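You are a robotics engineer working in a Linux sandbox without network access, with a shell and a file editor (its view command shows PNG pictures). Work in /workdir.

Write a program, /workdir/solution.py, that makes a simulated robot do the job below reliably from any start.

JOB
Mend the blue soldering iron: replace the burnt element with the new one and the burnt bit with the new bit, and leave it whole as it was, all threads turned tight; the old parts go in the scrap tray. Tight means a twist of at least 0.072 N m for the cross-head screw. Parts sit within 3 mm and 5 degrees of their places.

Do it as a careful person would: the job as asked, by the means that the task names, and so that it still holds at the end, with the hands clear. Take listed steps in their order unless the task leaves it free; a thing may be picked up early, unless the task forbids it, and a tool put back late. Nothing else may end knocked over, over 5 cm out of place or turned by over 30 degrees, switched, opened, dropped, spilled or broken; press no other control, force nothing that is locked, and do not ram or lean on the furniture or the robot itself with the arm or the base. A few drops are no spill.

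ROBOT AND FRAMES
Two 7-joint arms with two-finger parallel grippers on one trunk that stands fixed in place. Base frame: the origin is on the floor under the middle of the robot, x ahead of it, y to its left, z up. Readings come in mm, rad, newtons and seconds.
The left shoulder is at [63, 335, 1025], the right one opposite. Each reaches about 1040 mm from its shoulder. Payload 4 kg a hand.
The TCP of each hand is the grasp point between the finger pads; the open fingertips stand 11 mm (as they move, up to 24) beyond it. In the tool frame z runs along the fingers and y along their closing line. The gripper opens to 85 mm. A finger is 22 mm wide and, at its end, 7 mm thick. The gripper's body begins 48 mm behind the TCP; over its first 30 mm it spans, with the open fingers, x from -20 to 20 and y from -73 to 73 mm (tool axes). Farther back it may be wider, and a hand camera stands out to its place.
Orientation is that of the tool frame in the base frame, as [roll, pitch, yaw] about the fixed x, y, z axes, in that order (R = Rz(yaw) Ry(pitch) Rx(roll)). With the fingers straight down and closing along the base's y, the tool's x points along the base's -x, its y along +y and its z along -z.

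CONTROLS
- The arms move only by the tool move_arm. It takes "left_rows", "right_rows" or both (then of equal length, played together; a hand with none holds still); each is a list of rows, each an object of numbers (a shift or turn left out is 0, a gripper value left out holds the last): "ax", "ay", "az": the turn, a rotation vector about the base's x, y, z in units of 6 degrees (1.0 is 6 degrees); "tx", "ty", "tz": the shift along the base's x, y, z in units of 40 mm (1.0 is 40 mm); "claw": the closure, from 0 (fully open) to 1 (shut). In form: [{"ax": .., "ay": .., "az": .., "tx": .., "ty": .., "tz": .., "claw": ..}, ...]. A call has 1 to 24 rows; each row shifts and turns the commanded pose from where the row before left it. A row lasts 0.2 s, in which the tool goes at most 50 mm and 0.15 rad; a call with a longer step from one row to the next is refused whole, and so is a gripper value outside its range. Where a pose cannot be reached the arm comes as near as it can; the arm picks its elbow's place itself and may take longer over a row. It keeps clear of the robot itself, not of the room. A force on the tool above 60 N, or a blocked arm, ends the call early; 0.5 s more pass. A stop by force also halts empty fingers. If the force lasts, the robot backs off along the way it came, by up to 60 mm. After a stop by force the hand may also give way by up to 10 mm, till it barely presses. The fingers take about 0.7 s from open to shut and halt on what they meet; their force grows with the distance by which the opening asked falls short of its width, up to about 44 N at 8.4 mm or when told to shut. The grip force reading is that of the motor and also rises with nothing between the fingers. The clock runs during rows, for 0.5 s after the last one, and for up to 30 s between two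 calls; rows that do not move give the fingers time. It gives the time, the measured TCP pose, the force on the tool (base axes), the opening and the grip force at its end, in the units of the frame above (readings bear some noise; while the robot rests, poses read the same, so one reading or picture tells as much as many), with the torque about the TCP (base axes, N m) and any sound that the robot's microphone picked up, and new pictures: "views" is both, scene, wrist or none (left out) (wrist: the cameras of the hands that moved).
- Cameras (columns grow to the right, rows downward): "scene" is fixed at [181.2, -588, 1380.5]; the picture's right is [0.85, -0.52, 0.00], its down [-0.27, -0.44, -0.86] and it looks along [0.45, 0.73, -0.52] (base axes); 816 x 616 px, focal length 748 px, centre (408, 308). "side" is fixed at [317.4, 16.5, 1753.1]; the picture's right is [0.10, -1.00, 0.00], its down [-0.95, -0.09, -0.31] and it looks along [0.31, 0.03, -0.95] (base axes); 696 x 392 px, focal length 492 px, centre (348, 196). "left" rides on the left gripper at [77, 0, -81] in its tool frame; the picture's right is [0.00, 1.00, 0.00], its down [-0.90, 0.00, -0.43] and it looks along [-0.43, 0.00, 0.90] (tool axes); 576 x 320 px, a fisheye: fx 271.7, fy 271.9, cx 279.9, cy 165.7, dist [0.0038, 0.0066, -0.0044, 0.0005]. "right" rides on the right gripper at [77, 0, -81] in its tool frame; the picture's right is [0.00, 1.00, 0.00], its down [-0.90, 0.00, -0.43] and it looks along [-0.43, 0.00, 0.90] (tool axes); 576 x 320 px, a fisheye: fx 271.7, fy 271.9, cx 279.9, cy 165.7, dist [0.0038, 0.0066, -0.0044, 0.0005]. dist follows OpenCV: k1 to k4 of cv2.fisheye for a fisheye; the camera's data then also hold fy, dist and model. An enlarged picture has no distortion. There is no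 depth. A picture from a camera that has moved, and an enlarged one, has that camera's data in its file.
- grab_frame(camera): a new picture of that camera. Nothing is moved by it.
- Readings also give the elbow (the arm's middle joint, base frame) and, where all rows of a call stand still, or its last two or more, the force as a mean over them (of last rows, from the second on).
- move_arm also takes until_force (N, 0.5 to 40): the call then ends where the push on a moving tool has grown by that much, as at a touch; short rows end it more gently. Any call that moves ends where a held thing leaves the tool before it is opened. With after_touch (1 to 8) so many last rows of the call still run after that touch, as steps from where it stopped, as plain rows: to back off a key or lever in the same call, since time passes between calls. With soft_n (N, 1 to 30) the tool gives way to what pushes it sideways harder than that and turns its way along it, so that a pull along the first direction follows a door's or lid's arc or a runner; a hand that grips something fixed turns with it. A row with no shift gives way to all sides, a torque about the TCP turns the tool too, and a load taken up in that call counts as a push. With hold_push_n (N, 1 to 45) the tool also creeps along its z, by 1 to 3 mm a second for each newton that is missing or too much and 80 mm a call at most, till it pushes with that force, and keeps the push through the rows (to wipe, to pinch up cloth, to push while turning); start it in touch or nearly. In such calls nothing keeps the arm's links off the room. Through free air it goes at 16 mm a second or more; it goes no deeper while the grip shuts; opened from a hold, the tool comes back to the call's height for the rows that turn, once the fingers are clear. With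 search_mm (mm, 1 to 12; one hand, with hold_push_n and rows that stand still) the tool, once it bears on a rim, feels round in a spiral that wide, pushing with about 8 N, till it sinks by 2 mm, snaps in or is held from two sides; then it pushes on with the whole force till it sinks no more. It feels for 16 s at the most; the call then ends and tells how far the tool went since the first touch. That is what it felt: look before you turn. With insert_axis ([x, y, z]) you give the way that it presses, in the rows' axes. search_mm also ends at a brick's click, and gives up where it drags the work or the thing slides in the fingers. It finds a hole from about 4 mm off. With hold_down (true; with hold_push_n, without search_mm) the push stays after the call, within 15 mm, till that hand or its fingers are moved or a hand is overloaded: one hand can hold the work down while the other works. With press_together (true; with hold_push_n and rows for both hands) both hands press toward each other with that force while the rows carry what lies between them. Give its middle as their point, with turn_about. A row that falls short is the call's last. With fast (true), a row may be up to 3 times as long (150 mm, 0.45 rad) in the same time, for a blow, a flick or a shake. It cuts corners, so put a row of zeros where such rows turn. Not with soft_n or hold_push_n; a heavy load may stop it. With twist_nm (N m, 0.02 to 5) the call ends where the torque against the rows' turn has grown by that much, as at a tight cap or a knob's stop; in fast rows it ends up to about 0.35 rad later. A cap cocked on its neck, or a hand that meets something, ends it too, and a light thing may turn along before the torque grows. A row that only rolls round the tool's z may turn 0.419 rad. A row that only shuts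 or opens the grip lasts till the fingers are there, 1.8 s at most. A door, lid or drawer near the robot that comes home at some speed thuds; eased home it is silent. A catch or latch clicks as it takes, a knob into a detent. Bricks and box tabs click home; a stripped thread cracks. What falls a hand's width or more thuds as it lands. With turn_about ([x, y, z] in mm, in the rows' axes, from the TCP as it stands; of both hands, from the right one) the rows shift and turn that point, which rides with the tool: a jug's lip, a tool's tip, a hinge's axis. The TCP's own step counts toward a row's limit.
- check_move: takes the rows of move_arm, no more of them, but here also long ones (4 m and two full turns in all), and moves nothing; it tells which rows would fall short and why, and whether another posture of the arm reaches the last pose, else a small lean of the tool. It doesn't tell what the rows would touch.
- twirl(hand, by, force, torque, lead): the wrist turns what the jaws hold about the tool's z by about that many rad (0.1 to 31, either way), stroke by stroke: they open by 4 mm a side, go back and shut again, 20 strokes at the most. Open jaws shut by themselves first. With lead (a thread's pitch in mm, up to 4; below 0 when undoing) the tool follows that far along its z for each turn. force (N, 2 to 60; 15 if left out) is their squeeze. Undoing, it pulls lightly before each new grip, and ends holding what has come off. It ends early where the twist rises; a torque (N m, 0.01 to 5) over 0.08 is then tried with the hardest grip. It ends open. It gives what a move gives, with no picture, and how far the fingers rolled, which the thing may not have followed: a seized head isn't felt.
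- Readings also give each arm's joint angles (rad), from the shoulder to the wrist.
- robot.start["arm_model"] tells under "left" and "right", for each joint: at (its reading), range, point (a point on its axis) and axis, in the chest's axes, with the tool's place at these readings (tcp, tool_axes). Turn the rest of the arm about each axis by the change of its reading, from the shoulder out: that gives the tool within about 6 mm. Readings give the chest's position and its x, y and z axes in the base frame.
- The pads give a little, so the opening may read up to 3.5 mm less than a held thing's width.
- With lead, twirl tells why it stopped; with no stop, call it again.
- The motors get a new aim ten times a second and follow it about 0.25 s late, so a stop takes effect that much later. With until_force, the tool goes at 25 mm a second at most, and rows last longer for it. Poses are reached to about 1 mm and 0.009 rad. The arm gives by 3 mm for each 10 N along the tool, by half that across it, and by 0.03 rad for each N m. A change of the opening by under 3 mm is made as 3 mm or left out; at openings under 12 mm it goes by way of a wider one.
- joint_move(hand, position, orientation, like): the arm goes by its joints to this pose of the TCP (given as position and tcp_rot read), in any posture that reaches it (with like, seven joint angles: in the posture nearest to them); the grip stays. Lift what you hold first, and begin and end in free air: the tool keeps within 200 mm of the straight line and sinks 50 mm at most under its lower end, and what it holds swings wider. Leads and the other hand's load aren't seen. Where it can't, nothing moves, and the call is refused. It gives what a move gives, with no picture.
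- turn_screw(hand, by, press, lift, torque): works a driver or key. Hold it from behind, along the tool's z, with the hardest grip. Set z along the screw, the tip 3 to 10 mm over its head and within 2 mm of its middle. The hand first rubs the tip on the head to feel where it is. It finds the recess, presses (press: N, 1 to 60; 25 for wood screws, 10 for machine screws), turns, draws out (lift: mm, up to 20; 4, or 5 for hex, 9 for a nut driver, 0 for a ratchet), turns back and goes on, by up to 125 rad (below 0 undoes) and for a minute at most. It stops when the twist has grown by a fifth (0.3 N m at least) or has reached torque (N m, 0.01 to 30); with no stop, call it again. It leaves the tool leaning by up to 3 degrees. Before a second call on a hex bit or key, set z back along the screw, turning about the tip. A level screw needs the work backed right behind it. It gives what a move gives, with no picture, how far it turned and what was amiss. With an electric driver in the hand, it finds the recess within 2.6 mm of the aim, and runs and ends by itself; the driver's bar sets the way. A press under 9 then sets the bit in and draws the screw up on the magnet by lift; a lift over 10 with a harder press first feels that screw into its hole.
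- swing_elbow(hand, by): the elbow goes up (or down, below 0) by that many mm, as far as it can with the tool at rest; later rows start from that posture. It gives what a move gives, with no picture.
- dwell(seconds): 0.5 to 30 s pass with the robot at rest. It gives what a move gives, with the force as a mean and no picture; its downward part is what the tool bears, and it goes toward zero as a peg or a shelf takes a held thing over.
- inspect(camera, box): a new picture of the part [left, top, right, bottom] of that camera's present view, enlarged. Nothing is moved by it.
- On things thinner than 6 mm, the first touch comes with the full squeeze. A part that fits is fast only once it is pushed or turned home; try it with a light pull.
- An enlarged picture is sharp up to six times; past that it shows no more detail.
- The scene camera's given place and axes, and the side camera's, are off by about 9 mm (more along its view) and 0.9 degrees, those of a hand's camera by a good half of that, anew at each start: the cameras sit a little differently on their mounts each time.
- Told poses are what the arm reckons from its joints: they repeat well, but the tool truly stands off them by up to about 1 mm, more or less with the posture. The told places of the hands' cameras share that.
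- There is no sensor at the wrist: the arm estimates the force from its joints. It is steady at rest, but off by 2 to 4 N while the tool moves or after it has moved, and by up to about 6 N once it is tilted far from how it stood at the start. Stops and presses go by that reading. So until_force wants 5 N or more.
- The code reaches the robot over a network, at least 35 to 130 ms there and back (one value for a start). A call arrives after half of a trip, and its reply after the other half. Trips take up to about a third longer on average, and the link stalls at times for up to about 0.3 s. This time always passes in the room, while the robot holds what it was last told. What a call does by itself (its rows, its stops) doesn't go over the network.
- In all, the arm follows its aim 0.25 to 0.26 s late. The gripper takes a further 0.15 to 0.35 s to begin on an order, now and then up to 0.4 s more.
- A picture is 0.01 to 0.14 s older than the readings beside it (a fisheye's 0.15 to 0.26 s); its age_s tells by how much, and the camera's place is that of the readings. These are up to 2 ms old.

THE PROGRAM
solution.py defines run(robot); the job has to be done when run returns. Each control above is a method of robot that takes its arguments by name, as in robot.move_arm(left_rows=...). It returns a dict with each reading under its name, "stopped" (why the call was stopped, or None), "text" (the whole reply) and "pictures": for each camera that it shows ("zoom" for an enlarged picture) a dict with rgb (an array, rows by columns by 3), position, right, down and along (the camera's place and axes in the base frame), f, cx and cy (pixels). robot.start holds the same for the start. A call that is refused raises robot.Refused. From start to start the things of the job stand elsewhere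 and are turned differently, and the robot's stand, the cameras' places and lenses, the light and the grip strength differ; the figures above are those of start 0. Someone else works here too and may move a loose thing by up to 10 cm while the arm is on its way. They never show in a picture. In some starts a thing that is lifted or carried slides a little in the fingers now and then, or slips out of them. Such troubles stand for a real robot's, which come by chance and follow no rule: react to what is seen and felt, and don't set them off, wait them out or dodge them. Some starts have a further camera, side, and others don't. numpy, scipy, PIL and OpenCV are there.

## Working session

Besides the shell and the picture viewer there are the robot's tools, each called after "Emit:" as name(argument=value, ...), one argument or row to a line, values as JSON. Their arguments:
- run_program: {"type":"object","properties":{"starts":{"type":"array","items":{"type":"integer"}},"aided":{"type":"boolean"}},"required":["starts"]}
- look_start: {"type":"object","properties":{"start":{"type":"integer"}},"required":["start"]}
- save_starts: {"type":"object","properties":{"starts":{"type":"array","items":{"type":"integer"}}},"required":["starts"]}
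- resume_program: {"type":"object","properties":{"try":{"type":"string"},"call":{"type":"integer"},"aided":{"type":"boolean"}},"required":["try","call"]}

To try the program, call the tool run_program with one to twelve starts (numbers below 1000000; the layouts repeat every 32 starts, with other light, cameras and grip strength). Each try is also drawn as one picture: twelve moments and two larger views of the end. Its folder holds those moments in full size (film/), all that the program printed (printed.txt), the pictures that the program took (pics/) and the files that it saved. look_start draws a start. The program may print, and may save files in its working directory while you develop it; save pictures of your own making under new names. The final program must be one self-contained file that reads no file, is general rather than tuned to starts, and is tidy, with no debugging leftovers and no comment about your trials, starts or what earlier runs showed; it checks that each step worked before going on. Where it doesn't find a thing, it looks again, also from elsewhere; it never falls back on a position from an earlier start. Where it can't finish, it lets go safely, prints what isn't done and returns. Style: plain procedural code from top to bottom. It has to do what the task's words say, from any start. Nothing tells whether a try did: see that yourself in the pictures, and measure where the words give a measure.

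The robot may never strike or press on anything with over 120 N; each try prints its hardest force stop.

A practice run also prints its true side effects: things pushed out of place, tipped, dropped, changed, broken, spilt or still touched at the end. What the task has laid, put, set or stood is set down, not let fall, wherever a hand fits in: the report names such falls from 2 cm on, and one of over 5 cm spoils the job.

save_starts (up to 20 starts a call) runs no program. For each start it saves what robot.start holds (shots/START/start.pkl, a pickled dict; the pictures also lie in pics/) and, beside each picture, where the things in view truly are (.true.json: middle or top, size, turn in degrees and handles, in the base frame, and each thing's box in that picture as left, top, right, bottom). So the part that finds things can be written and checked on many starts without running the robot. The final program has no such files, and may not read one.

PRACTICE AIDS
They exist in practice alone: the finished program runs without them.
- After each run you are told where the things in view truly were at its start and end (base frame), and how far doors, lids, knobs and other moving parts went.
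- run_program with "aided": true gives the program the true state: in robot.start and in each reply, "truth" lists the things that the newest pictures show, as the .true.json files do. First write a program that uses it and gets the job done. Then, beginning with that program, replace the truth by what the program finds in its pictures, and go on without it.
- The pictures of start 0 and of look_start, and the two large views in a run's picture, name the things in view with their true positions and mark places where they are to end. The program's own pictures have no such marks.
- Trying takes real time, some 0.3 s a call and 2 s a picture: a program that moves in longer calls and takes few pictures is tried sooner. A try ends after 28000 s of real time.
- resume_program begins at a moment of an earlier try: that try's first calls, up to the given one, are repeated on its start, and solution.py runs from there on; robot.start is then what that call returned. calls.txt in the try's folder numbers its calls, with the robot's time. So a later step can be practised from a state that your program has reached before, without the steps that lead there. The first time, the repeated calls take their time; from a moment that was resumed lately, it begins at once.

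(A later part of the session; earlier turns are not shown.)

```bash
cd /workdir && cat src/p7.py
```

```text
# ---------------------------------------------------------------- taking, carrying and setting down

# Grips as (tilt of the tool against the part's axis, height on the part, where that point lies in the tool frame).
GRIPS = {
    ("screw", "standing"): [(74, 11.5, (-11.7, 0, 22.1)), (66, 11.5, (-11.4, 0, 23.6))],
    ("screw", "lying"): [(90, 11.5, (-11, 0, 21.5))],
    ("bit", "standing"): [(75, 39, (0, 0, 18)), (62, 41, (0, 0, 18))],
    ("bit", "lying"): [(90, 39, (0, 0, 21.5))],
    ("element", "standing"): [(tilt, 32, (0, 0, 15)) for tilt in (70, 58)] + [(80, 65, (0, 0, 15))],
    ("element", "lying"): [(75, 32, (0, 0, 15)), (88, 55, (0, 0, 15))],
    ("driver", "lying"): [(90, 86, (0, 0, 13))],
}
# Holds for a thing that is hard to get at: the height on the part, the gap that the fingers need there,
# their skew against its axis and their roll about it.
HOLDS = {
    "screw": [(14, 9, 0, 0), (9.5, 19, 90, 0)] + [(11, 17, skew, 0) for skew in (-35, 35)],
    "bit": [(39, 8, 0, 0), (12, 8, 0, 0), (31, 62, 90, 0)] + [(z, 22, skew, 0) for z in (39, 12) for skew in (-30, 30)],
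    "element": [(z, 18 + skew ** 2 / 60, skew, roll) for skew, roll in ((0, 0), (0, -35), (0, 35), (-30, 0), (30, 0))
                for z in (55, 32, 85)],
    "driver": [(z, gap, 0, roll) for roll in (0, -25, 25) for z, gap in ((86, 27), (35, 33))] + [(125, 6, 0, 0)],
}
OPENING = {"screw": 17, "bit": 22, "element": 40, "driver": 42}
DEEPEST = {"screw": 9.5, "bit": 23, "element": 11, "driver": 0}      # how far a part goes into a hole


def grip_pose(frame, toward, tilt, height, spot):
    """The tool's pose for a grip on a round part, with the wrist in the direction toward."""
    axes = frame[1] @ tool_axes(bearing(toward @ frame[1]), tilt)
    return place(frame, (0, 0, height)) - axes @ spot, axes


def on_iron(frame):
    off = frame[0] - things["iron"][0]
    return np.linalg.norm(off[:2]) < 30 and off[2] > -20


def rise_of(frame):
    """How far over the flange there is something to see, if the work is on the iron."""
    return max((frame[0] - things["iron"][0])[2], 0)


def clear_of_tube(name, frame, tool):
    """A screw on the iron can be reached only from the outside."""
    if kind_of(name) != "screw" or not on_iron(frame):
        return True
    return unit((frame[0] - things["iron"][0])[:2]) @ unit(-tool[1][:2, 2]) > np.cos(np.radians(35))


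def ways_to_take(name, grip):
    """Directions for the wrist, and for each the route into the grip and up."""
    frame = things[name]
    towards = [heading(side) for side in range(0, 360, 6)] if stands(frame) else [UP]
    tools = [(toward, grip_pose(frame, toward, *grip)) for toward in towards]
    tools = [(toward, tool) for toward, tool in tools if clear_of_tube(name, frame, tool)]
    return [toward for toward, _ in tools], [[backed(tool, 55), tool, shifted(tool, 30 * UP)] for _, tool in tools]


def ways_to_set(name, grasp, goals):
    """Numbers and spins of the goals, and for each the route: look-out, before, above, at the goal and away."""
    kind, choices, routes = kind_of(name), [], []
    for number, goal in enumerate(goals):
        spins = range(0, 360, 60 if kind == "element" else 6) if stands(goal) else [bearing(UP @ goal[1]) - bearing(-grasp[1][2])]
        for spin in spins:
            tool = join(spun(goal, spin), invert(grasp))
            if clear_of_tube(name, goal, tool):
                above = shifted(tool, (DEEPEST[kind] + 14 if stands(goal) else 100) * UP)
                before = look_out = shifted(above, -70 * stands(goal) * unit(tool[1][:, 2] * (1, 1, 0)))
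                if on_iron(goal):
                    look_out = things["iron"][0] - tool[1] @ (-10, 55 * (kind == "element"), 125), tool[1]
                choices.append((number, spin))
                routes.append([look_out, before, above, tool, backed(tool, 55)])
    return choices, routes


def choose_grip(name, goals, hands):
    """The cost, hand and grip that do best for taking the thing and setting it at one of the goals, and the posture there."""
    kind, rated = kind_of(name), []
    for hand in hands:
        for rank, grip in enumerate(GRIPS[kind, "standing" if stands(things[name]) else "lying"]):
            routes = ways_to_take(name, grip)[1]
            costs, postures = rate_routes(hand, routes, OPENING[kind], [name])
            cost, posture = costs.min() + 15 * (costs.min() > 10), None
            if goals and cost <= 10:
                routes = ways_to_set(name, join(invert(routes[0][1]), things[name]), goals)[1]
                costs, postures = rate_routes(hand, routes, OPENING[kind], [name], postures[costs.argmin()])
                cost, posture = cost + costs.min(), postures[costs.argmin()]
            rated.append((cost + 0.4 * rank, hand, grip, posture))
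    return min(rated, key=lambda each: each[0])


def see_grasp(hand, view=None, spread=(1.5, 0.3, 1.5, 0.3, 2, 0.3)):
    """Measure how the held thing lies between the fingers; spread is in the tool's axes. Tell whether it was seen."""
    name, grasp = held[hand]
    shape = SHAPES[kind_of(name)]
    view = view or look(hand, place(join(pose(hand), grasp), shape["spot"]), shape["size"] + 15)
    tool = pose(hand)
    parts = [("pivot", join(tool, upright((0, 0, 16)))), (kind_of(name), join(tool, grasp))]
    near, far = refine([view], parts, spread), refine([view], parts, 2.5 * np.array(spread))
    frame, quality = far if far[1] > near[1] + 0.08 else near
    if quality > 0.3:
        frame = carried(parts, frame)[1][1]
        if kind_of(name) == "element":
            frame = refine([view], [("element", frame)], (0, 0, 0, 0, 0, 6))[0]
        held[hand] = name, join(invert(tool), frame)
    return quality > 0.3


def back_off(hand, opening, distance):
    set_fingers(hand, opening)
    move_to(hand, backed(pose(hand), distance), step=15)


def grip_and_lift(hand, name, tool, spot, thinnest, thickest):
    """Move into the grip, shut the fingers and lift; tell whether the thing came along, else back off."""
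    kind, opening = kind_of(name), width(hand)
    stopped = move_to(hand, backed(tool, 30)) or move_to(hand, backed(tool, 3), step=5, until_force=8)
    if not stopped:
        settle(hand, spot, place(tool, spot), 0.7, 3)
        if kind in SMALL and lies(things[name]):     # a thin part is gripped with the fingertips on the bench
            shift_by(hand, -4 * UP, step=2, until_force=6)
        set_fingers(hand, 0)
    if stopped or not thinnest < width(hand) < thickest:
        empty = width(hand) < 3
        back_off(hand, opening, 55)
        if empty or kind in SMALL and name not in hosts:
            hunt(name, middle_of(name))
        return False
    frame, host = things.pop(name), hosts.pop(name, None)
    homes.setdefault(name, frame)
    sideways = (place(tool, spot) - place(pose(hand), spot)) @ tool[1][:, 1]
    held[hand] = name, shifted(join(invert(pose(hand)), frame), -sideways * Y)
    if shift_by(hand, (DEEPEST[kind] + 12) * UP, step=4, until_force=15 if kind == "screw" else 40):
        del held[hand]
        things[name] = frame
        hosts.update({name: host} if host else {})
        back_off(hand, opening, 55)
        raise Failed("the %s does not come off" % name)
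    return True


def loose_grip(name, hold, side, tilt):
    """A grip with the pads' lowest corner: the tool's pose and the spot in its frame; side counts from a lying part's axis."""
    (height, gap, skew, roll), frame = hold, things[name]
    axes = tool_axes(side + lies(frame) * (bearing(frame[1][:, 2]) + skew), tilt)
    inset = (min(THICKNESS[kind_of(name)] / 2, 9) - 1) / np.abs(axes[2]).sum()
    spot, axes = np.array([inset - 11, 0, fingertip(gap) - inset]), about(frame[1][:, 2], roll) @ axes
    return (place(frame, (0, 0, height)) - axes @ spot, axes), spot


def set_in_the_open(hand, spot, tilt):
    """Set the held thing down on a free place where it can be taken well; it is held at that spot of the tool frame."""
    name, grasp = held[hand]
    kind, options = kind_of(name), []
    body = place(grasp, np.linspace(0, SHAPES[kind]["profile"][-1][0], 9)[:, None] * UP)
    for x, y, side in itertools.product((480, 520, 560), range(-300, 301, 40), range(0, 360, 45)):
        axes = tool_axes(side, tilt)
        tool = np.array([x, y, state["bench"] + 12]) - axes @ spot, axes
        points = place(tool, body)
        room = min(gaps(points, 0, bench=False).min(), points[:, 0].min() - BENCH_EDGE + 10, 90)
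        options.append((0.005 * abs(y) + 0.1 * (90 - room) + state["dice"].uniform(0, 2), tool))
    costs, tools = zip(*sorted(options, key=lambda each: each[0])[:60])
    grips = [grip_pose(shifted(join(tool, grasp), 20 * UP), UP, *GRIPS[kind, "lying"][0]) for tool in tools]
    costs += np.mean([rate_routes(each, [[grip] for grip in grips], OPENING[kind] + 20)[0].clip(0, 12) for each in HANDS], 0)
    tool = tools[begin_route(hand, [[shifted(tool, 80 * UP), tool] for tool in tools], width(hand) + 12, extra=costs)]
    shift_by(hand, -110 * UP, step=3, until_force=6)
    del held[hand]
    back_off(hand, width(hand) + 12, 90)
    hunt(name, place(tool, spot))


def lay_in_the_open(name):
    """Move a thing that is hard to get at to a free place, gripping it from whatever side there is room."""
    holds, sides, rated = HOLDS[kind_of(name)], list(itertools.product((0, 180), (0, 25, 45, 62))), []
    if not lies(things[name]):
        holds, sides = holds[:1], list(itertools.product(range(0, 360, 15), (45, 62)))
    for hand, (rank, hold) in itertools.product(HANDS, enumerate(holds)):
        tools = [loose_grip(name, hold, *side)[0] for side in sides]
        routes = [[backed(tool, 55), tool, shifted(tool, 30 * UP)] for tool in tools]
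        cost = rate_routes(hand, routes, hold[1] + 10, [name])[0].min()
        rated.append((cost + 2 * rank / len(holds) + state["dice"].uniform(0, 1.5), hand, hold, routes))
    _, hand, hold, routes = min(rated, key=lambda each: each[0])
    park(other_hand(hand))
    set_fingers(hand, hold[1] + 10)
    best = begin_route(hand, routes, hold[1] + 10, [name], limit=48)        # the fingers may brush what is next to it
    if confirm(hand, name):
        (tool, spot), tilt = loose_grip(name, hold, *sides[best]), sides[best][1] * lies(things[name])
        thinnest = max(min(hold[1], THICKNESS[kind_of(name)]) - 4, 3)
        if close(tool, routes[best][1], 5, 10) and grip_and_lift(hand, name, tool, spot, thinnest, hold[1] + 3):
            set_in_the_open(hand, spot, tilt)


def take(name, goals=(), hands=HANDS):
    """Grip a thing and lift it clear; gives the hand, or None if the thing turned out to be elsewhere."""
    kind = kind_of(name)
    for misses in range(9):
        cost, hand, grip, posture = choose_grip(name, goals, hands)
        loose = name not in hosts
        if cost > 15 and hosts.get(name) != "iron" or loose and (misses % 4 == 3 or kind == "screw" and not lies(things[name])):
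            lay_in_the_open(name)
            continue
        park(other_hand(hand))
        set_fingers(hand, OPENING[kind])
        towards, routes = ways_to_take(name, grip)
        best = begin_route(hand, routes, OPENING[kind], [name], near=posture)
        if not confirm(hand, name, rise_of(things[name])):
            return None
        tool, widths = grip_pose(things[name], towards[best], *grip), THICKNESS[kind] + np.array([-2.5, 2.5])
        if close(tool, routes[best][1], 10, 7) and grip_and_lift(hand, name, tool, grip[2], *widths):
            return hand
    raise Failed("the %s could not be taken" % name)


def lower_into(hand, goal, depth):
    """Put the held part's foot into a hole of that depth, trying a little to each side if it lands on the rim."""
    foot, axes = held[hand][1][0], pose(hand)[1]
    forward, across = unit(axes[:, 2] * (1, 1, 0)), axes[:, 1]
    for off in (0, 1.3 * forward, -1.3 * forward, 1.3 * across, -1.3 * across):
        mouth = goal[0] + depth * UP + off
        for height in (8, 5):
            shift_by(hand, mouth + height * UP - place(pose(hand), foot))
        settle(hand, foot, mouth + 2.5 * UP, 0.6, 3)
        shift_by(hand, -(depth + 6) * UP, step=2, until_force=6)
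        short = (place(pose(hand), foot) - goal[0])[2]
        if 1 < short < depth - 3:
            shift_by(hand, -(short + 4) * UP, step=2, until_force=12, soft_n=3)
            short = (place(pose(hand), foot) - goal[0])[2]
        if short < max(2.4, depth / 3):
            return True
        shift_by(hand, (depth - short + 10) * UP, step=4)
    return False


def deliver(hand, host, seats, depth=0):
    """Set the held thing on one of the seats, given in the host's frame, and let go; depth is that of a seat's hole."""
    name = held[hand][0]
    kind = kind_of(name)
    for _ in range(6):
        goals = [join(things[host], seat) if host else seat for seat in seats]
        choices, routes = ways_to_set(name, held[hand][1], goals)
        best = begin_route(hand, routes, width(hand))
        (number, spin), (_, before, _, planned, _) = choices[best], routes[best]
        if host and not confirm(hand, host, rise_of(goals[number])):
            continue
        see_grasp(hand)
        goal = spun(join(things[host], seats[number]) if host else seats[number], spin)
        tool = join(goal, invert(held[hand][1]))
        if not close(tool, planned, 10, 2.5):
            continue
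        if depth:
            move_to(hand, before)
            done = not move_to(hand, shifted(tool, (DEEPEST[kind] + 14) * UP), until_force=10) and lower_into(hand, goal, depth)
        else:
            move_to(hand, shifted(tool, 15 * UP), until_force=10)
            shift_by(hand, -35 * UP, step=3, until_force=6)
            done = (pose(hand)[0] - tool[0])[2] < 6
        if done:
            del held[hand]
            things[name] = goal
            hosts.update({name: host} if depth else {})
            back_off(hand, OPENING[kind], 55 if depth else 90)
            return
        shift_by(hand, 15 * UP)
    raise Failed("the %s could not be set down" % name)
```

```bash
cd /workdir && cat src/p8.py src/p9.py
```

```text
# ---------------------------------------------------------------- the driver

DRIVER_LENGTH = 204
STROKE_RISE = 0.6       # of a screw in one stroke of 270 degrees
FREE = 5.2              # the thread's depth, and a quarter turn for the tip to find the recess
undone = dict.fromkeys(SCREWS, 0)       # how far the strokes have raised each screw


def driver_grip(hand, frame):
    """The right hand takes the driver across its collar, the left one from behind."""
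    if hand == "right":
        return grip_pose(frame, UP, *GRIPS["driver", "lying"][0])
    return join(spun(frame, bearing(UP @ frame[1])), upright((0, 0, 43)))


def pass_driver(giver):
    """Hand the driver over to the other hand."""
    taker = other_hand(giver)
    meeting = np.array([things["iron"][0][0] - 125, 30, state["bench"] + 220]), tool_axes(90, 88)
    park(taker)
    set_fingers(taker, 60)
    begin_route(giver, [[driver_grip(giver, meeting)]], width(giver))
    see_grasp(giver, spread=(2, 0.5, 2, 0.5, 2, 0.5))
    frame = join(pose(giver), held[giver][1])
    begin_route(taker, [[backed(driver_grip(taker, frame), 75)]], 60)
    found, quality = refine([look(taker, place(frame, (0, 0, 70)), 90)], [("driver", frame)], (2, 2, 2, 0.7, 0.7, 0))
    frame = found if quality > 0.3 else frame
    tool = driver_grip(taker, frame)
    stopped = move_to(taker, tool, step=8, until_force=10)
    settle(taker, (0, 0, 0), tool[0], 0.8, 2)
    set_fingers(taker, 60 if stopped else 0)
    check_grip(giver)
    if not 20 < width(taker) < 38:
        set_fingers(taker, 60)
        move_to(taker, backed(tool, 75))
        raise Failed("the driver could not be handed over")
    held[taker] = "driver", join(invert(pose(taker)), frame)
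    del held[giver]
    set_fingers(giver, 60)
    move_to(giver, backed(pose(giver), 75))
    check_grip(taker)


def driver_tip():
    return place(held["left"][1], DRIVER_LENGTH * UP)


def spin_driver(axis, degrees, rise=0, **how):
    """Turn the driver about its tip, rising by so much meanwhile; tell why that was stopped, if it was."""
    calls = 1 if how.get("fast") else 3
    count = int(abs(degrees) / 13) + 1
    rows = [row(axis * rise / count / calls, axis * np.radians(degrees) / count / calls)] * count + [row()] * 2
    for _ in range(calls):
        stopped = play("left", rows, turn_about=(pose("left")[1] @ driver_tip()).tolist(), **how)
        if stopped:
            return stopped
    return ""


def take_stations(name, way):
    """The right hand goes to watch a screw from the side, the left one holds the driver high over it.

    The driver leans toward the shoulder as far as the arm's reach asks for. Gives the tool's axes for the work.
    """
    head, iron = place(join(things["iron"], screw_seat(name, LOOSE)), (0, 0, 19)), things["iron"][0]
    sides = [bearing(head - iron) + s * a for s in (-1, 1) for a in range(60, 121, 10)]
    watches = [[(head + 5 * UP - tool_axes(side, 78) @ (15, 0, 90), tool_axes(side, 78))] for side in sides]
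    if rate_routes("right", watches, width("right"))[0].min() > 5:
        park("left")
    side = sides[begin_route("right", watches, width("right"))]
    inward = bearing(chain("left", reading("left", "joint angles")[None])[2][0, 1] - head)
    options, routes = [], []
    for lean, aside in [(0, 0), *itertools.product((2.5, 5, 7, 9, 11), (-25, 0, 25))]:
        hinge = heading(inward + 90 + aside)
        leant = about(hinge, lean)
        if np.linalg.norm((head + 80 * leant @ UP - iron)[:2]) < 15.5:
            continue
        for roll in side + np.add.outer((90, 270), (-25, 0, 25)).ravel():
            turns = [leant @ tool_axes(roll + way * quarter, 0) for quarter in (0, 90, 180, 270)]
            stations = [(95, about(hinge, 9) @ turns[0])] + [(15, axes) for axes in turns]
            routes.append([(head + height * UP - axes @ driver_tip(), axes) for height, axes in stations])
            options.append((0.04 * lean ** 2, turns[0]))
    return options[begin_route("left", routes, width("left"), extra=np.array([cost for cost, _ in options]))][1]


def watch(name, iron_seen, spread=(2.5, 0.05, 3, 0.02, 1.5, 0)):
    """See the driver's tip and the screw from the side; gives how high the screw stands over its tight place.

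    iron_seen is where the right hand sees the iron; it ties that hand's view to the left hand's.
    """
    seat = join(things["iron"], screw_seat(name, TIGHT))
    feet = seat[0] + np.outer(np.arange(-1.5, 6.5, 0.1), UP)
    for _ in range(3):
        view = look("right", place(things[name], (0, 0, 32)), 48)
        view["tool"] = shifted(view["tool"], things["iron"][0] - iron_seen)
        score = rate_poses([view], [("head", seat)], feet, np.tile(seat[1], (len(feet), 1, 1)), 0.3, 0.7)
        peaks = score == maximum_filter1d(score, 21)        # a pin behind the screw can look like its recess
        fits = [refine([view], [("screw", (foot, seat[1]))], (0.6, 0.6, 0.1, 1.5, 1.5, 0)) for foot in feet[peaks]]
        frame, quality = fits[np.argmax(score[peaks] * [quality for _, quality in fits])]
        if see_grasp("left", view, spread) and quality > 0.27:
            things[name] = frame
            return (frame[0] - seat[0])[2]
        spread = 1.5 * np.array(spread)
    state["unseen"] = name
    raise Failed("the %s or the driver's tip is not seen" % name)


def driver_sits_well():
    position, axes = held["left"][1]
    grip = position + 43 * axes[:, 2]
    return abs(grip[0]) < 6 and -12 < grip[2] < 16 and axes[2, 2] > np.cos(np.radians(4))


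def aim_driver(name, axes, way):
    """Bring the driver's tip over a screw and measure both from several sides; gives where the right hand sees the iron."""
    axis = -axes[:, 2]
    sight("left", "iron")
    move_to("left", (place(things[name], (0, 0, 19)) + 18 * axis - axes @ driver_tip(), axes), step=8, until_force=10)
    seen, quality = refine([look("right", things["iron"][0] + 10 * UP, 48)], parts_of(group("iron")), (2, 2, 2, 0, 0, 0.3))
    if quality < 0.4 or not sight("left", "iron"):
        raise Failed("the iron is not seen")
    watch(name, seen[0])
    shift_by("left", place(things[name], (0, 0, 19)) + 12 * axis - place(pose("left"), driver_tip()))
    first = things["iron"]
    spin_driver(axis, 180 * way, fast=True)
    if sight("left", "iron"):       # the camera's errors cancel between opposite sides
        move_group(group("iron"), ((first[0] + things["iron"][0]) / 2, first[1]))
    watch(name, seen[0])
    spin_driver(axis, -90 * way, fast=True)
    watch(name, seen[0], (0.05, 1, 0.05, 0.5, 0.02, 0))
    spin_driver(axis, -90 * way, fast=True)
    return seen[0]


def stroke(name, axis, way, **how):
    """One turn of the driver through 270 degrees; tell whether the twist against it stopped it."""
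    head, start = place(things[name], (0, 0, 19)), pose("left")[1]
    shift_by("left", head + 5 * axis - place(pose("left"), driver_tip()))
    settle("left", driver_tip(), head + 2 * axis, 0.8, 3)
    play("left", [row(-4.5 * axis)] * 2 + [row()])
    stopped = spin_driver(axis, 270 * way, STROKE_RISE * way, **how)
    if not stopped and abs(driver_tip()[0]) > 1.2:       # set the driver straight in the fingers, with the screw as the pivot
        shift_by("left", np.clip(0.7 * driver_tip()[0], -3, 3) * pose("left")[1][:, 0])
    turned = (way * np.degrees(turn_between(start, pose("left")[1]) @ axis) + 30) % 360 - 30
    shift_by("left", 16 * axis)
    spin_driver(axis, -way * (turned if stopped else 270), fast=True)
    return "torque" in stopped


def drive(name, way):
    """Undo (way 1) or tighten (way -1) a screw; tell whether that is done, or the driver has to be gripped anew."""
    axes = take_stations(name, way)
    axis, high = -axes[:, 2], pose("left")
    iron_seen, stops = aim_driver(name, axes, way), 0
    for _ in range(25):
        height = watch(name, iron_seen)
        undone[name] = np.clip(undone[name], height - 1, height + 0.9)
        done = undone[name] > FREE if way > 0 else stops > 1 and height < 1.8
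        if done or not driver_sits_well():
            move_to("left", high, step=10)
            return done
        if way > 0:
            guard = {"twist_nm": 0.5} if undone[name] + STROKE_RISE > FREE else {}      # a free screw can jam on the tip
            stroke(name, axis, way, fast=True, **guard)
            undone[name] += STROKE_RISE
        else:
            stops = stops + 1 if stroke(name, axis, way, fast=not stops, twist_nm=0.5) else 0
    move_to("left", high, step=10)
    raise Failed("the %s does not turn" % name)


def put_driver_back():
    """Lay the driver where it lay at first, or where someone else has put it since, and see that it stays there."""
    def alike(a, b):
        ends = np.outer((0, DRIVER_LENGTH), UP)
        return np.linalg.norm(place(a, ends) - place(b, ends), axis=1).max() < 35

    first = state["first places"]["driver"]
    home = first if alike(first, homes["driver"]) else homes["driver"]
    park("left")
    deliver("right", None, [shifted(home, 6 * UP)])
    if confirm("right", "driver") and alike(things["driver"], home):
        del homes["driver"]
        park("right")


def drive_all(way, waiting):
    """Fetch the driver, undo or tighten the screws in the list, striking them off, and put the driver back."""
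    for _ in range(40):
        try:
            if not held and not waiting and "driver" not in homes:
                return
            if not held and "driver" not in things:
                hunt("driver")
            elif not held:
                take("driver", hands=["right"])
            elif "right" in held and not waiting:
                put_driver_back()
            elif "right" in held:
                pass_driver("right")
            elif not waiting or not driver_sits_well():
                pass_driver("left")
            elif drive(waiting[0], way):
                del waiting[0]
        except Dropped as lost:
            hunt(*lost.args)
    raise Failed("the work with the driver could not be finished")


# ---------------------------------------------------------------- the job

def tray_seats(kind, across):
    """Poses for a part just over the tray's floor."""
    (tilt, height, _), length = SHAPES[kind]["rests"][1], SHAPES[kind]["profile"][-1][0]
    turns = [about(UP, yaw) @ about(Y, tilt) for yaw in (0, 180)]
    return [((0, across, 14 + height) - axes @ (0, 0, length / 2), axes) for axes in turns]


def in_tray(name):
    return over_tray(place(things[name], [(0, 0, 0), SHAPES[kind_of(name)]["profile"][-1][0] * UP]))


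def find_dropped(name, place_lost, holes):
    """A part that fell near one of the holes is looked for there when it is taken again, any other on the bench."""
    near = [(np.linalg.norm((frame[0] - place_lost)[:2]), host, frame) for host, frame in holes]
    _, host, frame = min(near + [(90, None, None)], key=lambda each: each[0])
    if host:
        hosts[name], things[name] = host, frame
    else:
        hunt(name, place_lost)


def carry(name, host, seats, depth=0):
    """Take a part to one of the seats on a host, and see that it is there."""
    if host == "tray" and name in things and in_tray(name):
        return      # it fell into the tray and could not be taken again
    for _ in range(8):
        holes = [(hosts[name], things[name])] if name in hosts else []
        try:
            if name not in things:
                hunt(name)
            if name not in hosts and host == "rack":
                if not in_tray(name):
                    return      # a screw that has fallen on the bench may wait there
                lay_in_the_open(name)
                continue
            hand = take(name, [join(things[host], seat) for seat in seats])
            if not hand:
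                continue
            deliver(hand, host, seats, depth)
            seat = things[name]
            if depth:
                placed = confirm(hand, name, rise_of(seat)) and things[name][0][2] < seat[0][2] + 1.8
            else:
                placed = confirm(hand, host) and in_tray(name)
            park(hand)
            if placed:
                return
        except Dropped as lost:
            find_dropped(*lost.args, holes + [(host, join(things[host], seats[0]))] * bool(depth))
    raise Failed("the %s does not stay on the %s" % (name, host))


def put_in(name):
    carry(name, "iron", [screw_seat(name, LOOSE)], 4.5)


def turn_screws(way, waiting):
    """Undo or tighten the screws in the list. One that the driver has thrown out of its hole is searched for first."""
    name = state.pop("unseen", None)
    if name in hosts:
        _, hand, grip, _ = choose_grip(name, (), HANDS)
        begin_route(hand, ways_to_take(name, grip)[1], width(hand), [name])
        confirm(hand, name)
        park(hand)
    for name in set(waiting) - set(hosts):
        if way > 0:
            waiting.remove(name)
        else:
            put_in(name)
    drive_all(way, waiting)


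def take_out(name, hole):
    """Move a screw from the iron to a hole of the rack; if it does not come, undo it further."""
    if state.pop("stuck", None) == name:
        undone[name] = FREE - STROKE_RISE / 2
        turn_screws(1, [name])
    try:
        carry(name, "rack", [upright((hole, 0, 12.5))], 9.5)
    except Failed:
        state["stuck"] = name if hosts.get(name) == "iron" else None
        raise


def clear_hands():
    """Set down what a hand holds, the driver at its place and a part on the bench, and move the hands away."""
    try:
        if "driver" in homes:
            drive_all(1, [])
        for hand in list(held):
            set_in_the_open(hand, (0, 0, 20), 0)
    except (Failed, state["robot"].Refused):
        for hand in list(held):
            name, grasp = held.pop(hand)
            shift_by(hand, (state["bench"] - pose(hand)[0][2]) * UP, step=5, until_force=6)
            things[name] = join(pose(hand), grasp)
            back_off(hand, width(hand) + 12, 60)
    for hand in HANDS:
        with contextlib.suppress(Failed):
            park(hand)


def steps():
    yield "finding the things", survey, ()
    yield "scrapping the burnt bit", carry, ("old bit", "tray", tray_seats("bit", -30))
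    yield "undoing the screws", turn_screws, (1, list(SCREWS))
    for name, hole in zip(SCREWS, (-60, -30, 0)):
        yield "taking out the " + name, take_out, (name, hole)
    yield "scrapping the burnt element", carry, ("old element", "tray", tray_seats("element", 14))
    yield "fitting the new element", carry, ("new element", "iron", [upright(ELEMENT_SEAT)], 10.5)
    for name in reversed(SCREWS):
        yield "putting in the " + name, put_in, (name,)
    yield "tightening the screws", turn_screws, (-1, list(SCREWS))
    yield "fitting the new bit", carry, ("new bit", "iron", [upright(BIT_SEAT)], 22.5)


def attempt(title, step, args):
    """Do a step, with up to four tries; tell whether it worked."""
    for _ in range(4):
        try:
            step(*args)
            return True
        except (Failed, state["robot"].Refused) as trouble:
            print("Trouble in %s: %s" % (title, trouble))
            clear_hands()
    return False


def run(robot):
    state.update(robot=robot, now=robot.start, arms=robot.start["arm_model"], bench=745.0, mounts=dict.fromkeys(HANDS, MOUNT))
    plan = list(steps())
    for number, step in enumerate(plan):
        if not attempt(*step):
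            print("Not done: " + "; ".join(title for title, _, _ in plan[number:]) + ".")
            return
    print("The iron is mended.")
```

```bash
cd /workdir && cat src/dev.py; cat lg.sh vv.py; W=190 ./lg.sh 034_start16 2 | head -90
```

```text
# ================= development only
import pickle
np.set_printoptions(precision=2, suppress=True, linewidth=200)
TRUE = {}
LOG = []
MOVES = []
_call = call
def call(name, **args):
    if time.time() > state.get('until', 1e18): state['until'] = 1e18; raise TimeUp()
    r = _call(name, **args)
    state['calls'] = state.get('calls', 0) + 1
    seen = {}
    for t in r.get('truth') or []:
        seen.setdefault(t['name'], []).append(t)
    TRUE.update(seen)
    if 'left_position' in r and name != 'inspect': MOVES.append((state['calls'], name, r['time_s'], {k: r[k] for k in r if k.startswith(('left_', 'right_'))}))
    if r.get('stopped'): print('   STOP', state['calls'], name, r['stopped'].replace('the force on the tool changed by as much as was asked','TOUCH').split('; the commanded')[0][:130])
    extra = [l for l in r['text'].split('\n') if not l.startswith(('left_', 'right_', 'chest', 'time_s', 'stopped', 'truth', 'left joints', 'right joints', 'stops so far')) and l.strip()]
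    if extra and name not in ('inspect', 'grab_frame'): print('   TEXT', name, [e[:200] for e in extra])
    return r
_snap = snap
def snap(hand, box):
    before = state['now']['time_s']
    v = _snap(hand, box)
    if state['now']['time_s'] == before and not state.get('warned'): print('INSPECT HAS NO READINGS'); state['warned'] = 1
    v['n'] = state['calls']; v['tag'] = state.get('tag'); v['true'] = {k: list(t) for k, t in TRUE.items()}
    v['things'] = dict(things); v['hosts'] = dict(hosts); v['held'] = dict(held)
    LOG.append(dict(v, rgb=cv2.imencode('.jpg', v['rgb'], [cv2.IMWRITE_JPEG_QUALITY, 97, cv2.IMWRITE_JPEG_SAMPLING_FACTOR, cv2.IMWRITE_JPEG_SAMPLING_FACTOR_444])[1]))
    return v
def say(tag, h):
    print(tag, 'c', state['calls'], 't', state['now']['time_s'], h, pose(h)[0], 'F', reading(h, 'wrist_force'), 'M', reading(h, 'moment'), 'w', width(h), 'q', reading(h, 'joint angles'))
def dump():
    keys = ('hand', 'tool', 'opening', 'f', 'centre', 'rgb', 'n', 'tag', 'true', 'things', 'held', 'posture', 'box', 'hosts')
    pickle.dump(dict(views=[{k: v[k] for k in keys} for v in LOG], true=TRUE, moves=MOVES, hosts=hosts, stations=[v['n'] for v in stations], searches=SEARCHES, revisits=REVISITS, state={k: v for k, v in state.items() if k not in ('robot', 'now', 'first views')},
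                     now={k: v for k, v in state['now'].items() if k != 'pictures'}, things=things, held=held), open('D.pkl', 'wb'))
_log = open('log.txt', 'w')
def print(*a, **k):
    _log.write(' '.join(str(v) for v in a) + '\n'); _log.flush()
def nearest(name, xy):
    return min(TRUE[name], key=lambda t: np.hypot(*(np.array(t['centre'][:2]) - xy[:2])))
def _fmt(x):
    if isinstance(x, tuple) and len(x) == 2 and isinstance(x[1], np.ndarray) and x[1].shape == (3, 3):
        return '<%s z%s>' % (np.round(x[0], 1), np.round(x[1][:, 2], 3))
    if isinstance(x, np.ndarray) and x.ndim == 2: return ''
    if isinstance(x, dict): return 'view%s' % x.get('n') if 'rgb' in x else str(x)
    if isinstance(x, (list, tuple)): return '(' + ','.join(_fmt(v) for v in x[:4]) + (',..)' if len(x) > 4 else ')')
    if isinstance(x, (float, np.floating)): return '%.2f' % x
    return str(x)
_depth = [0]
def trace(name, after=None, args=True, pre=False):
    f = globals()[name]
    def g(*a, **k):
        if pre: print(' ' * _depth[0] + '>' + name, _fmt(a) if args else '', 'c', state.get('calls'), 't', state['now']['time_s'])
        _depth[0] += 1
        try: r = f(*a, **k)
        finally: _depth[0] -= 1
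        if not pre or r is not None or after: print(' ' * _depth[0] + name, _fmt(a) if args and not pre else '', '->', _fmt(r), after(r, *a, **k) if after else '')
        return r
    globals()[name] = g
FITS = []
_refine = refine
def refine(views, parts, spread):
    r = _refine(views, parts, spread)
    if not state.get('searching') and parts[0][0] != 'pad':
        FITS.append(([v['n'] for v in views], [v['tool'] for v in views], parts, tuple(spread), r, dict(things), {h: (n, join(pose(h), g)) for h, (n, g) in held.items()}))
        print(' ' * _depth[0] + 'fit#%d' % (len(FITS) - 1), 'v', [v['n'] for v in views], [k for k, _ in parts[:2]], 'q %.2f' % r[1], 'd', (r[0][0] - parts[0][1][0]) @ parts[0][1][1], np.degrees(turn_between(parts[0][1][1], r[0][1])) @ parts[0][1][1])
    return r
_search = search
def search(*a):
    state['searching'] = True
    r = _search(*a)
    state['searching'] = False
    clue = a[4]['n'] if len(a) > 4 and a[4] else None
    SEARCHES.append(([v['n'] for v in a[0]], a[1], a[2], a[3], clue, r, dict(things), dict(hosts), state.get('tag')))
    print(' ' * _depth[0] + 'search#%d' % (len(SEARCHES) - 1), a[1][0][0], [v['n'] for v in a[0]][:3], np.round(a[2]), np.round(a[3]), clue, _fmt(r))
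    return r
SEARCHES, REVISITS = [], []
_changes = changes
def changes(before, view):
    r = _changes(before, view); REVISITS.append((before['n'], view['n']))
    print(' ' * _depth[0] + 'revisit', before['n'], view['n'], int(r.sum()))
    return r
class TimeUp(Exception): pass
_rate = rate_routes
_begin = begin_route
def begin_route(hand, routes, opening, skip=(), extra=0, near=None, limit=12):
    c, p = _rate(hand, routes, opening, skip, near); b = int(np.argmin(c + extra))
    if c[b] > 2.5: print(' ' * _depth[0] + 'route', hand, b, 'cost %.1f' % c[b], routes[b][0][0], p[b])
    globals()['rate_routes'] = lambda *a: (c, p)
    try: return _begin(hand, routes, opening, skip, extra, None, limit)
    finally: globals()['rate_routes'] = _rate
TN = {'old bit': 'burnt bit', 'old element': 'burnt element', 'driver': 'cross screwdriver'}
def truth(name, p):
    n = 'cross-head screw' if 'screw' in name else TN.get(name, name)
    if n not in TRUE: return ''
    t = nearest(n, p); return 'TRUE %s %s tilt %s yaw %s' % (t['centre'], t.get('foot_top_z'), t.get('tilt'), t.get('yaw'))
def hf(h): return join(pose(h), held[h][1]) if h in held else None
for n in ('take', 'lay_in_the_open', 'set_in_the_open', 'deliver', 'pass_driver', 'drive', 'hunt'): trace(n, pre=True, args=n != 'deliver')
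trace('choose_grip', args=False)
trace('grip_and_lift', args=False, after=lambda r, h, *a: 'w %s F %s' % (width(h), reading(h, 'wrist_force')))
trace('lower_into', args=False, after=lambda r, h, g, d: 'foot-goal %s F %s %s' % (hf(h)[0] - g[0], reading(h, 'wrist_force'), truth(held[h][0], g[0])))
trace('stroke', args=False, after=lambda r, n, *a, **k: 't %s %s' % (state['now']['time_s'], truth(n, things[n][0])))
_spin = spin_driver
def spin_driver(axis, degrees, rise=0, **how):
    r = _spin(axis, degrees, rise, **how)
    if rise: print('  spun', 'tip-head', (place(pose('left'), driver_tip()) - place(things[state['screw']], (0, 0, 19))), 'F', reading('left', 'wrist_force'), 'M', reading('left', 'moment'))
    return r
_drive = drive
def drive(name, way):
    state['screw'] = name
    return _drive(name, way)
_js = joint_step
def joint_step(hand, angles):
    r = _js(hand, angles)
    if not r: print('  JOINT STEP FAILED', hand, reading(hand, 'joint angles'), angles)
    if r and hand in held and np.linalg.norm(pose(hand)[0] - state['lifted']) > 50: force_drop(hand, 'way')
    return r
trace('take_stations', args=False, after=lambda r, *a: 'lean %.1f' % np.degrees(np.arccos(-r[2, 2])))
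trace('confirm')
trace('watch', args=False, after=lambda r, *a: 'tip %s grip %s' % (driver_tip(), place(held['left'][1], (0, 0, 43))))
DROPS = {}
def force_drop(hand, when):
    if state['tag'] == 'survey': return
    key = (int(state['tag']), when)
    plan = DROPS.get(str([round(v) for v in state['robot'].start['left_position']]), [])
    if hand in held and key in plan:
        plan.remove(key)
        print('FORCED DROP', key, held[hand][0], hf(hand)[0])
        set_fingers(hand, 50); call('dwell', seconds=1)
        if (key[0], 'fake') in plan:
            name = held.pop(hand)[0]; put_on(name, 'iron', screw_seat(name, LOOSE)); park(hand); raise Fake()
        check_grip(hand, 'left the tool')
class Fake(Exception): pass
_gl = grip_and_lift
def grip_and_lift(hand, *a):
    r = _gl(hand, *a)
    state['lifted'] = pose(hand)[0]
    if r: force_drop(hand, 'lift')
    return r
_sg = see_grasp
def see_grasp(hand, *a, **k):
    force_drop(hand, 'route')
    return _sg(hand, *a, **k)
_hunt = hunt
def hunt(name, *p):
    try: _hunt(name, *p)
    finally: print('HUNTED', name, _fmt(things.get(name)), [(t['centre'], t['tilt'], t['yaw']) for t in TRUE.get('cross-head screw' if 'screw' in name else TN.get(name, name), [])])
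_dump = dump
def dump():
    _dump(); pickle.dump(FITS, open('F.pkl', 'wb'))
def traced(step):
    def g(*a):
        import traceback
        try: return step(*a)
        except Exception:
            print(traceback.format_exc()[-900:]); dump(); raise
    return g
def run(robot):
    import traceback, copy
    t0 = time.time()
    state.update(robot=robot, now=robot.start, bench=745.0, mounts=dict.fromkeys(HANDS, MOUNT), calls=0)
    first = 0; lost = []
    if RESUME:
        first = RESUME[1]; s, a, b, c = pickle.load(open('/workdir/runs/%s/cp%d.pkl' % RESUME, 'rb'))
        state.update(s); things.update(a); hosts.update(b); held.update(c)
    else: state['arms'] = robot.start['arm_model']
    try:
        for k, (title, step, args) in enumerate(steps()):
            if k < first or k in SKIP: continue
            if k > LAST: break
            pickle.dump(({k: v for k, v in state.items() if k not in ('robot', 'now', 'first views')}, things, hosts, held), open('cp%d.pkl' % k, 'wb'))
            print('=== step', k, title, 'call', state['calls'], 't', state['now']['time_s'], 'real', int(time.time() - t0))
            state['tag'] = 'survey' if k == 0 else str(k)
            drill = str([round(v) for v in robot.start['left_position']]) in DROPS
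            if drill:
                if k == 11 and any('screw' in str(n) for n in lost) or args and args[0] in lost: continue
                if time.time() - t0 > 5000: break
                state['until'] = time.time() + (2000 if k in (2, 11) else 900)
                try: ok = attempt(title, traced(step), args)
                except Fake: ok = True
                except TimeUp: ok = False; print('TIME UP'); clear_hands()
                state['until'] = 1e18; dump()
                if not ok:
                    print('GAVE UP'); lost.append(args and args[0])
                    if k in (0, 2, 7) or k in (3, 4, 5, 6) and hosts.get(args[0]) == 'iron': break
            elif not attempt(title, traced(step), args): print('GAVE UP'); break
        print('=== END call', state['calls'], 't', state['now']['time_s'], 'real', int(time.time() - t0))
        pickle.dump(({k: v for k, v in state.items() if k not in ('robot', 'now', 'first views')}, things, hosts, held), open('cpend.pkl', 'wb'))
    except Exception:
        print(traceback.format_exc()[-1500:])
    dump()
#!/bin/bash
# lg.sh RUN FROMSTEP [TOSTEP] : compact log
awk -v a="=== step $2 " -v b="=== step ${3:-99} " 'index($0,a){p=1} index($0,b){p=0} p' /workdir/runs/$1/log.txt | grep -v "stops so far\|^ *fit#.*\('driver'\]\|\['screw'\]\)\|~~~\|\^^^\|^  File\|^    [a-z]*.*(.*)$\|^Traceback\|^$\|~^" | sed 's/  */ /g' | cut -c1-${W:-170}
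# vv.py cols width run:n ... : raw views with the believed things drawn
exec(open('/workdir/off.py').read())
ims=[]; cache={}
for a in sys.argv[3:]:
    run,n=a.split(':')
    if run not in cache: cache={run:load(run,False)}
    v={v['n']:v for v in cache[run][0]}[int(n)]
    im=v['rgb'].copy()
    if os.environ.get('DRAW'): im=draw(v,[(kind_of(k),f) for k,f in v['things'].items()],spacing=3)
    ims.append(cv2.putText(im,a[-8:],(5,25),0,.8,(0,255,0),2))
sheet(ims,int(sys.argv[1]),int(sys.argv[2]),'tmp/a.png')
=== step 2 undoing the screws call 101 t 243.2 real 297
>take (driver) c 101 t 243.2
 choose_grip -> (1.62,right,(90,86,(0,0,13)),None) 
 search#8 driver [105] [461. -44.] [110 110] None (<[ 468.2 -133.1 767.4] z[-0.07 0.99 -0.13]>,0.71)
 confirm (right,driver,0) -> True 
 grip_and_lift -> True w 27.2 F [ 0.8 0. -1.7]
take -> right 
>pass_driver (right) c 111 t 258.5
FORCED DROP (2, 'way') driver [ 468.42 -133.46 840.3 ]
 TEXT dwell ['heard: thud']
>hunt (driver,[ 468.2 -133.47 840.1 ]) c 116 t 266.1
 revisit 65 120 7605
 search#9 driver [122, 124] [471. -40.] [ 42. 126.] None (<[ 500.3 -199.1 759.2] z[ 0.09 0.99 -0.05]>,0.38)
 search#10 driver [127, 129] [ 618. -346.] [78. 41.] None (<[ 669.9 -374.9 757.8] z[-0.96 0.26 -0.04]>,0.26)
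 revisit 69 138 6932
 search#11 driver [122, 124] [469. -19.] [ 50. 106.] None (<[ 500.3 -198.8 759. ] z[ 0.09 0.99 -0.05]>,0.37)
 revisit 74 144 5975
 search#12 driver [122, 124] [465. -9.] [45. 98.] None (<[ 500.3 -198.2 759.1] z[ 0.09 0.99 -0.05]>,0.37)
 revisit 63 148 8155
 search#13 driver [122, 124] [469. -76.] [50. 83.] None (<[ 501. -192. 761.7] z[ 0.09 0.99 -0.08]>,0.36)
 revisit 23 151 2531
 search#14 driver [122, 124] [470. -40.] [ 42. 125.] None (<[ 499. -201.3 759.6] z[ 0.1 0.99 -0.06]>,0.37)
 revisit 54 158 3290
 JOINT STEP FAILED right [ 1.25 0.81 0.58 1.01 -0.01 1.61 -2. ] [ 1.36 0.96 -0.25 1.32 0.88 1.67 -2.56]
 JOINT STEP FAILED right [ 1.32 0.88 0.18 1.17 0.42 1.63 -2.27] [ 1.36 0.96 -0.25 1.32 0.88 1.67 -2.56]
 JOINT STEP FAILED right [ 1.36 0.86 -0.25 1.28 0.87 1.76 -2.46] [ 1.36 0.96 -0.25 1.32 0.88 1.67 -2.56]
 JOINT STEP FAILED right [ 1.36 0.86 -0.25 1.28 0.87 1.76 -2.46] [ 1.43 0.98 -0.12 1.18 0.86 1.91 -2.54]
 JOINT STEP FAILED right [ 1.26 0.56 -0.11 1.66 0.76 1.43 -2.33] [ 1.47 1.26 0.43 1.4 0.67 1.98 -2.91]
 search#15 driver [164, 171] [470. -55.] [ 45. 130.] None (<[ 484.2 -171.7 755.7] z[ 0.18 0.98 -0.02]>,0.32)
 revisit 21 175 3017
 search#16 driver [122, 124] [468. -39.] [ 40. 124.] None (<[ 498.8 -200.9 761.4] z[ 0.1 0.99 -0.07]>,0.37)
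 revisit 19 178 2927
 search#17 driver [122, 124] [468. -39.] [ 43. 123.] None (<[ 500.3 -196.7 759.9] z[ 0.09 0.99 -0.06]>,0.35)
 revisit 52 184 2743
 search#18 driver [164, 171] [471. -51.] [ 51. 130.] None (<[ 484.3 -171.8 755.6] z[ 0.18 0.98 -0.02]>,0.31)
 revisit 59 191 90
 revisit 45 195 2198
 search#19 driver [122, 124] [467. -0.] [43. 90.] None (<[ 502.2 -189.6 757.7] z[ 0.08 1. -0.04]>,0.34)
 revisit 26 199 3468
 search#20 driver [122, 124] [468. -51.] [ 42. 114.] None (<[ 498.5 -197.7 761.8] z[ 0.11 0.99 -0.08]>,0.37)
 revisit 61 202 210
 revisit 7 206 2372
 search#21 driver [122, 124] [472. -41.] [ 46. 127.] None (<[ 493. -258.5 756.1] z[ 0.1 0.99 -0.02]>,0.33)
 revisit 28 211 5180
 search#22 driver [122, 124] [470. -81.] [41. 83.] None (<[ 500.3 -199. 759.1] z[ 0.09 0.99 -0.05]>,0.37)
 revisit 39 215 4
 revisit 5 218 2238
 search#23 driver [122, 124] [472. -50.] [47. 87.] None (<[ 502.2 -192.3 755.1] z[ 0.08 1. -0.01]>,0.37)
 revisit 3 221 15
 revisit 35 225 3
 revisit 37 228 3
 revisit 10 231 784
 search#24 driver [122, 124] [466. 12.] [39. 78.] None (None,0)
 revisit 12 234 286
 search#25 driver [238, 240] [ 632. -232.] [65. 42.] None (<[ 485.6 -181.9 759.5] z[ 0.96 -0.28 -0.06]>,0.35)
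 search#26 driver [243, 246] [ 649. -236.] [86. 47.] None (<[ 483.3 -178.3 757. ] z[ 0.95 -0.3 -0.01]>,0.34)
 search#27 driver [249, 251] [ 468. -133.] [110 110] None (<[ 589.6 -112.5 762.8] z[-0.17 -0.98 -0.08]>,0.30)
HUNTED driver None [([287.0, 6.0, 546.0], 94, -151.0)]
<run_path>.Dropped: ('driver', array([ 468.2 , -133.47, 840.1 ]))
During handling of the above exception, another exception occurred:
<run_path>.Failed: the driver was not found again
Trouble in undoing the screws: the driver was not found again
>hunt (driver) c 251 t 579.4
 revisit 69 262 7031
 search#28 driver [268, 270] [469. -19.] [ 50. 106.] None (<[526. 63.5 756.2] z[-0.1 -0.99 -0.02]>,0.31)
 revisit 74 274 6121
 search#29 driver [268, 270] [465. -9.] [45. 98.] None (None,0)
 revisit 52 281 2746
 search#30 driver [286, 288] [471. -50.] [ 51. 130.] None (<[ 482. -170.5 761.6] z[ 0.2 0.98 -0.07]>,0.34)
 revisit 54 295 3210
 search#31 driver [286, 288] [470. -55.] [ 45. 130.] None (<[ 482. -174.8 760.5] z[ 0.2 0.98 -0.06]>,0.33)
 revisit 63 301 7831
 search#32 driver [286, 288] [469. -76.] [49. 83.] None (<[ 481.9 -170.4 761.6] z[ 0.2 0.98 -0.07]>,0.34)
 revisit 39 305 0
 revisit 65 309 6094
 search#33 driver [286, 288] [471. -40.] [ 42. 126.] None (<[ 482.5 -156. 766.5] z[ 0.2 0.97 -0.13]>,0.33)
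 revisit 45 313 2146
 search#34 driver [268, 270] [467. -1.] [43. 90.] None (<[ 503.2 -174.3 754.3] z[ 0.09 1. -0. ]>,0.30)
 revisit 23 317 2485
 search#35 driver [286, 288] [471. -40.] [ 42. 125.] None (<[ 481.8 -169.7 762.4] z[ 0.2 0.98 -0.08]>,0.35)
 revisit 7 321 2326
 search#36 driver [286, 288] [472. -41.] [ 45. 128.] None (<[ 478.8 -168.6 767.7] z[ 0.24 0.96 -0.14]>,0.32)
 revisit 21 325 3073
 search#37 driver [286, 288] [469. -40.] [ 41. 124.] None (<[ 478.4 -168.6 768.5] z[ 0.25 0.96 -0.15]>,0.33)
 revisit 5 329 2145
 search#38 driver [268, 270] [470. -52.] [46. 85.] None (<[526. 63.3 756.1] z[-0.1 -0.99 -0.01]>,0.32)
 revisit 61 333 71
 revisit 37 337 0
 revisit 19 341 2965
 search#39 driver [286, 288] [468. -39.] [ 43. 123.] None (<[ 482.1 -168.9 761.8] z[ 0.2 0.98 -0.07]>,0.34)
```

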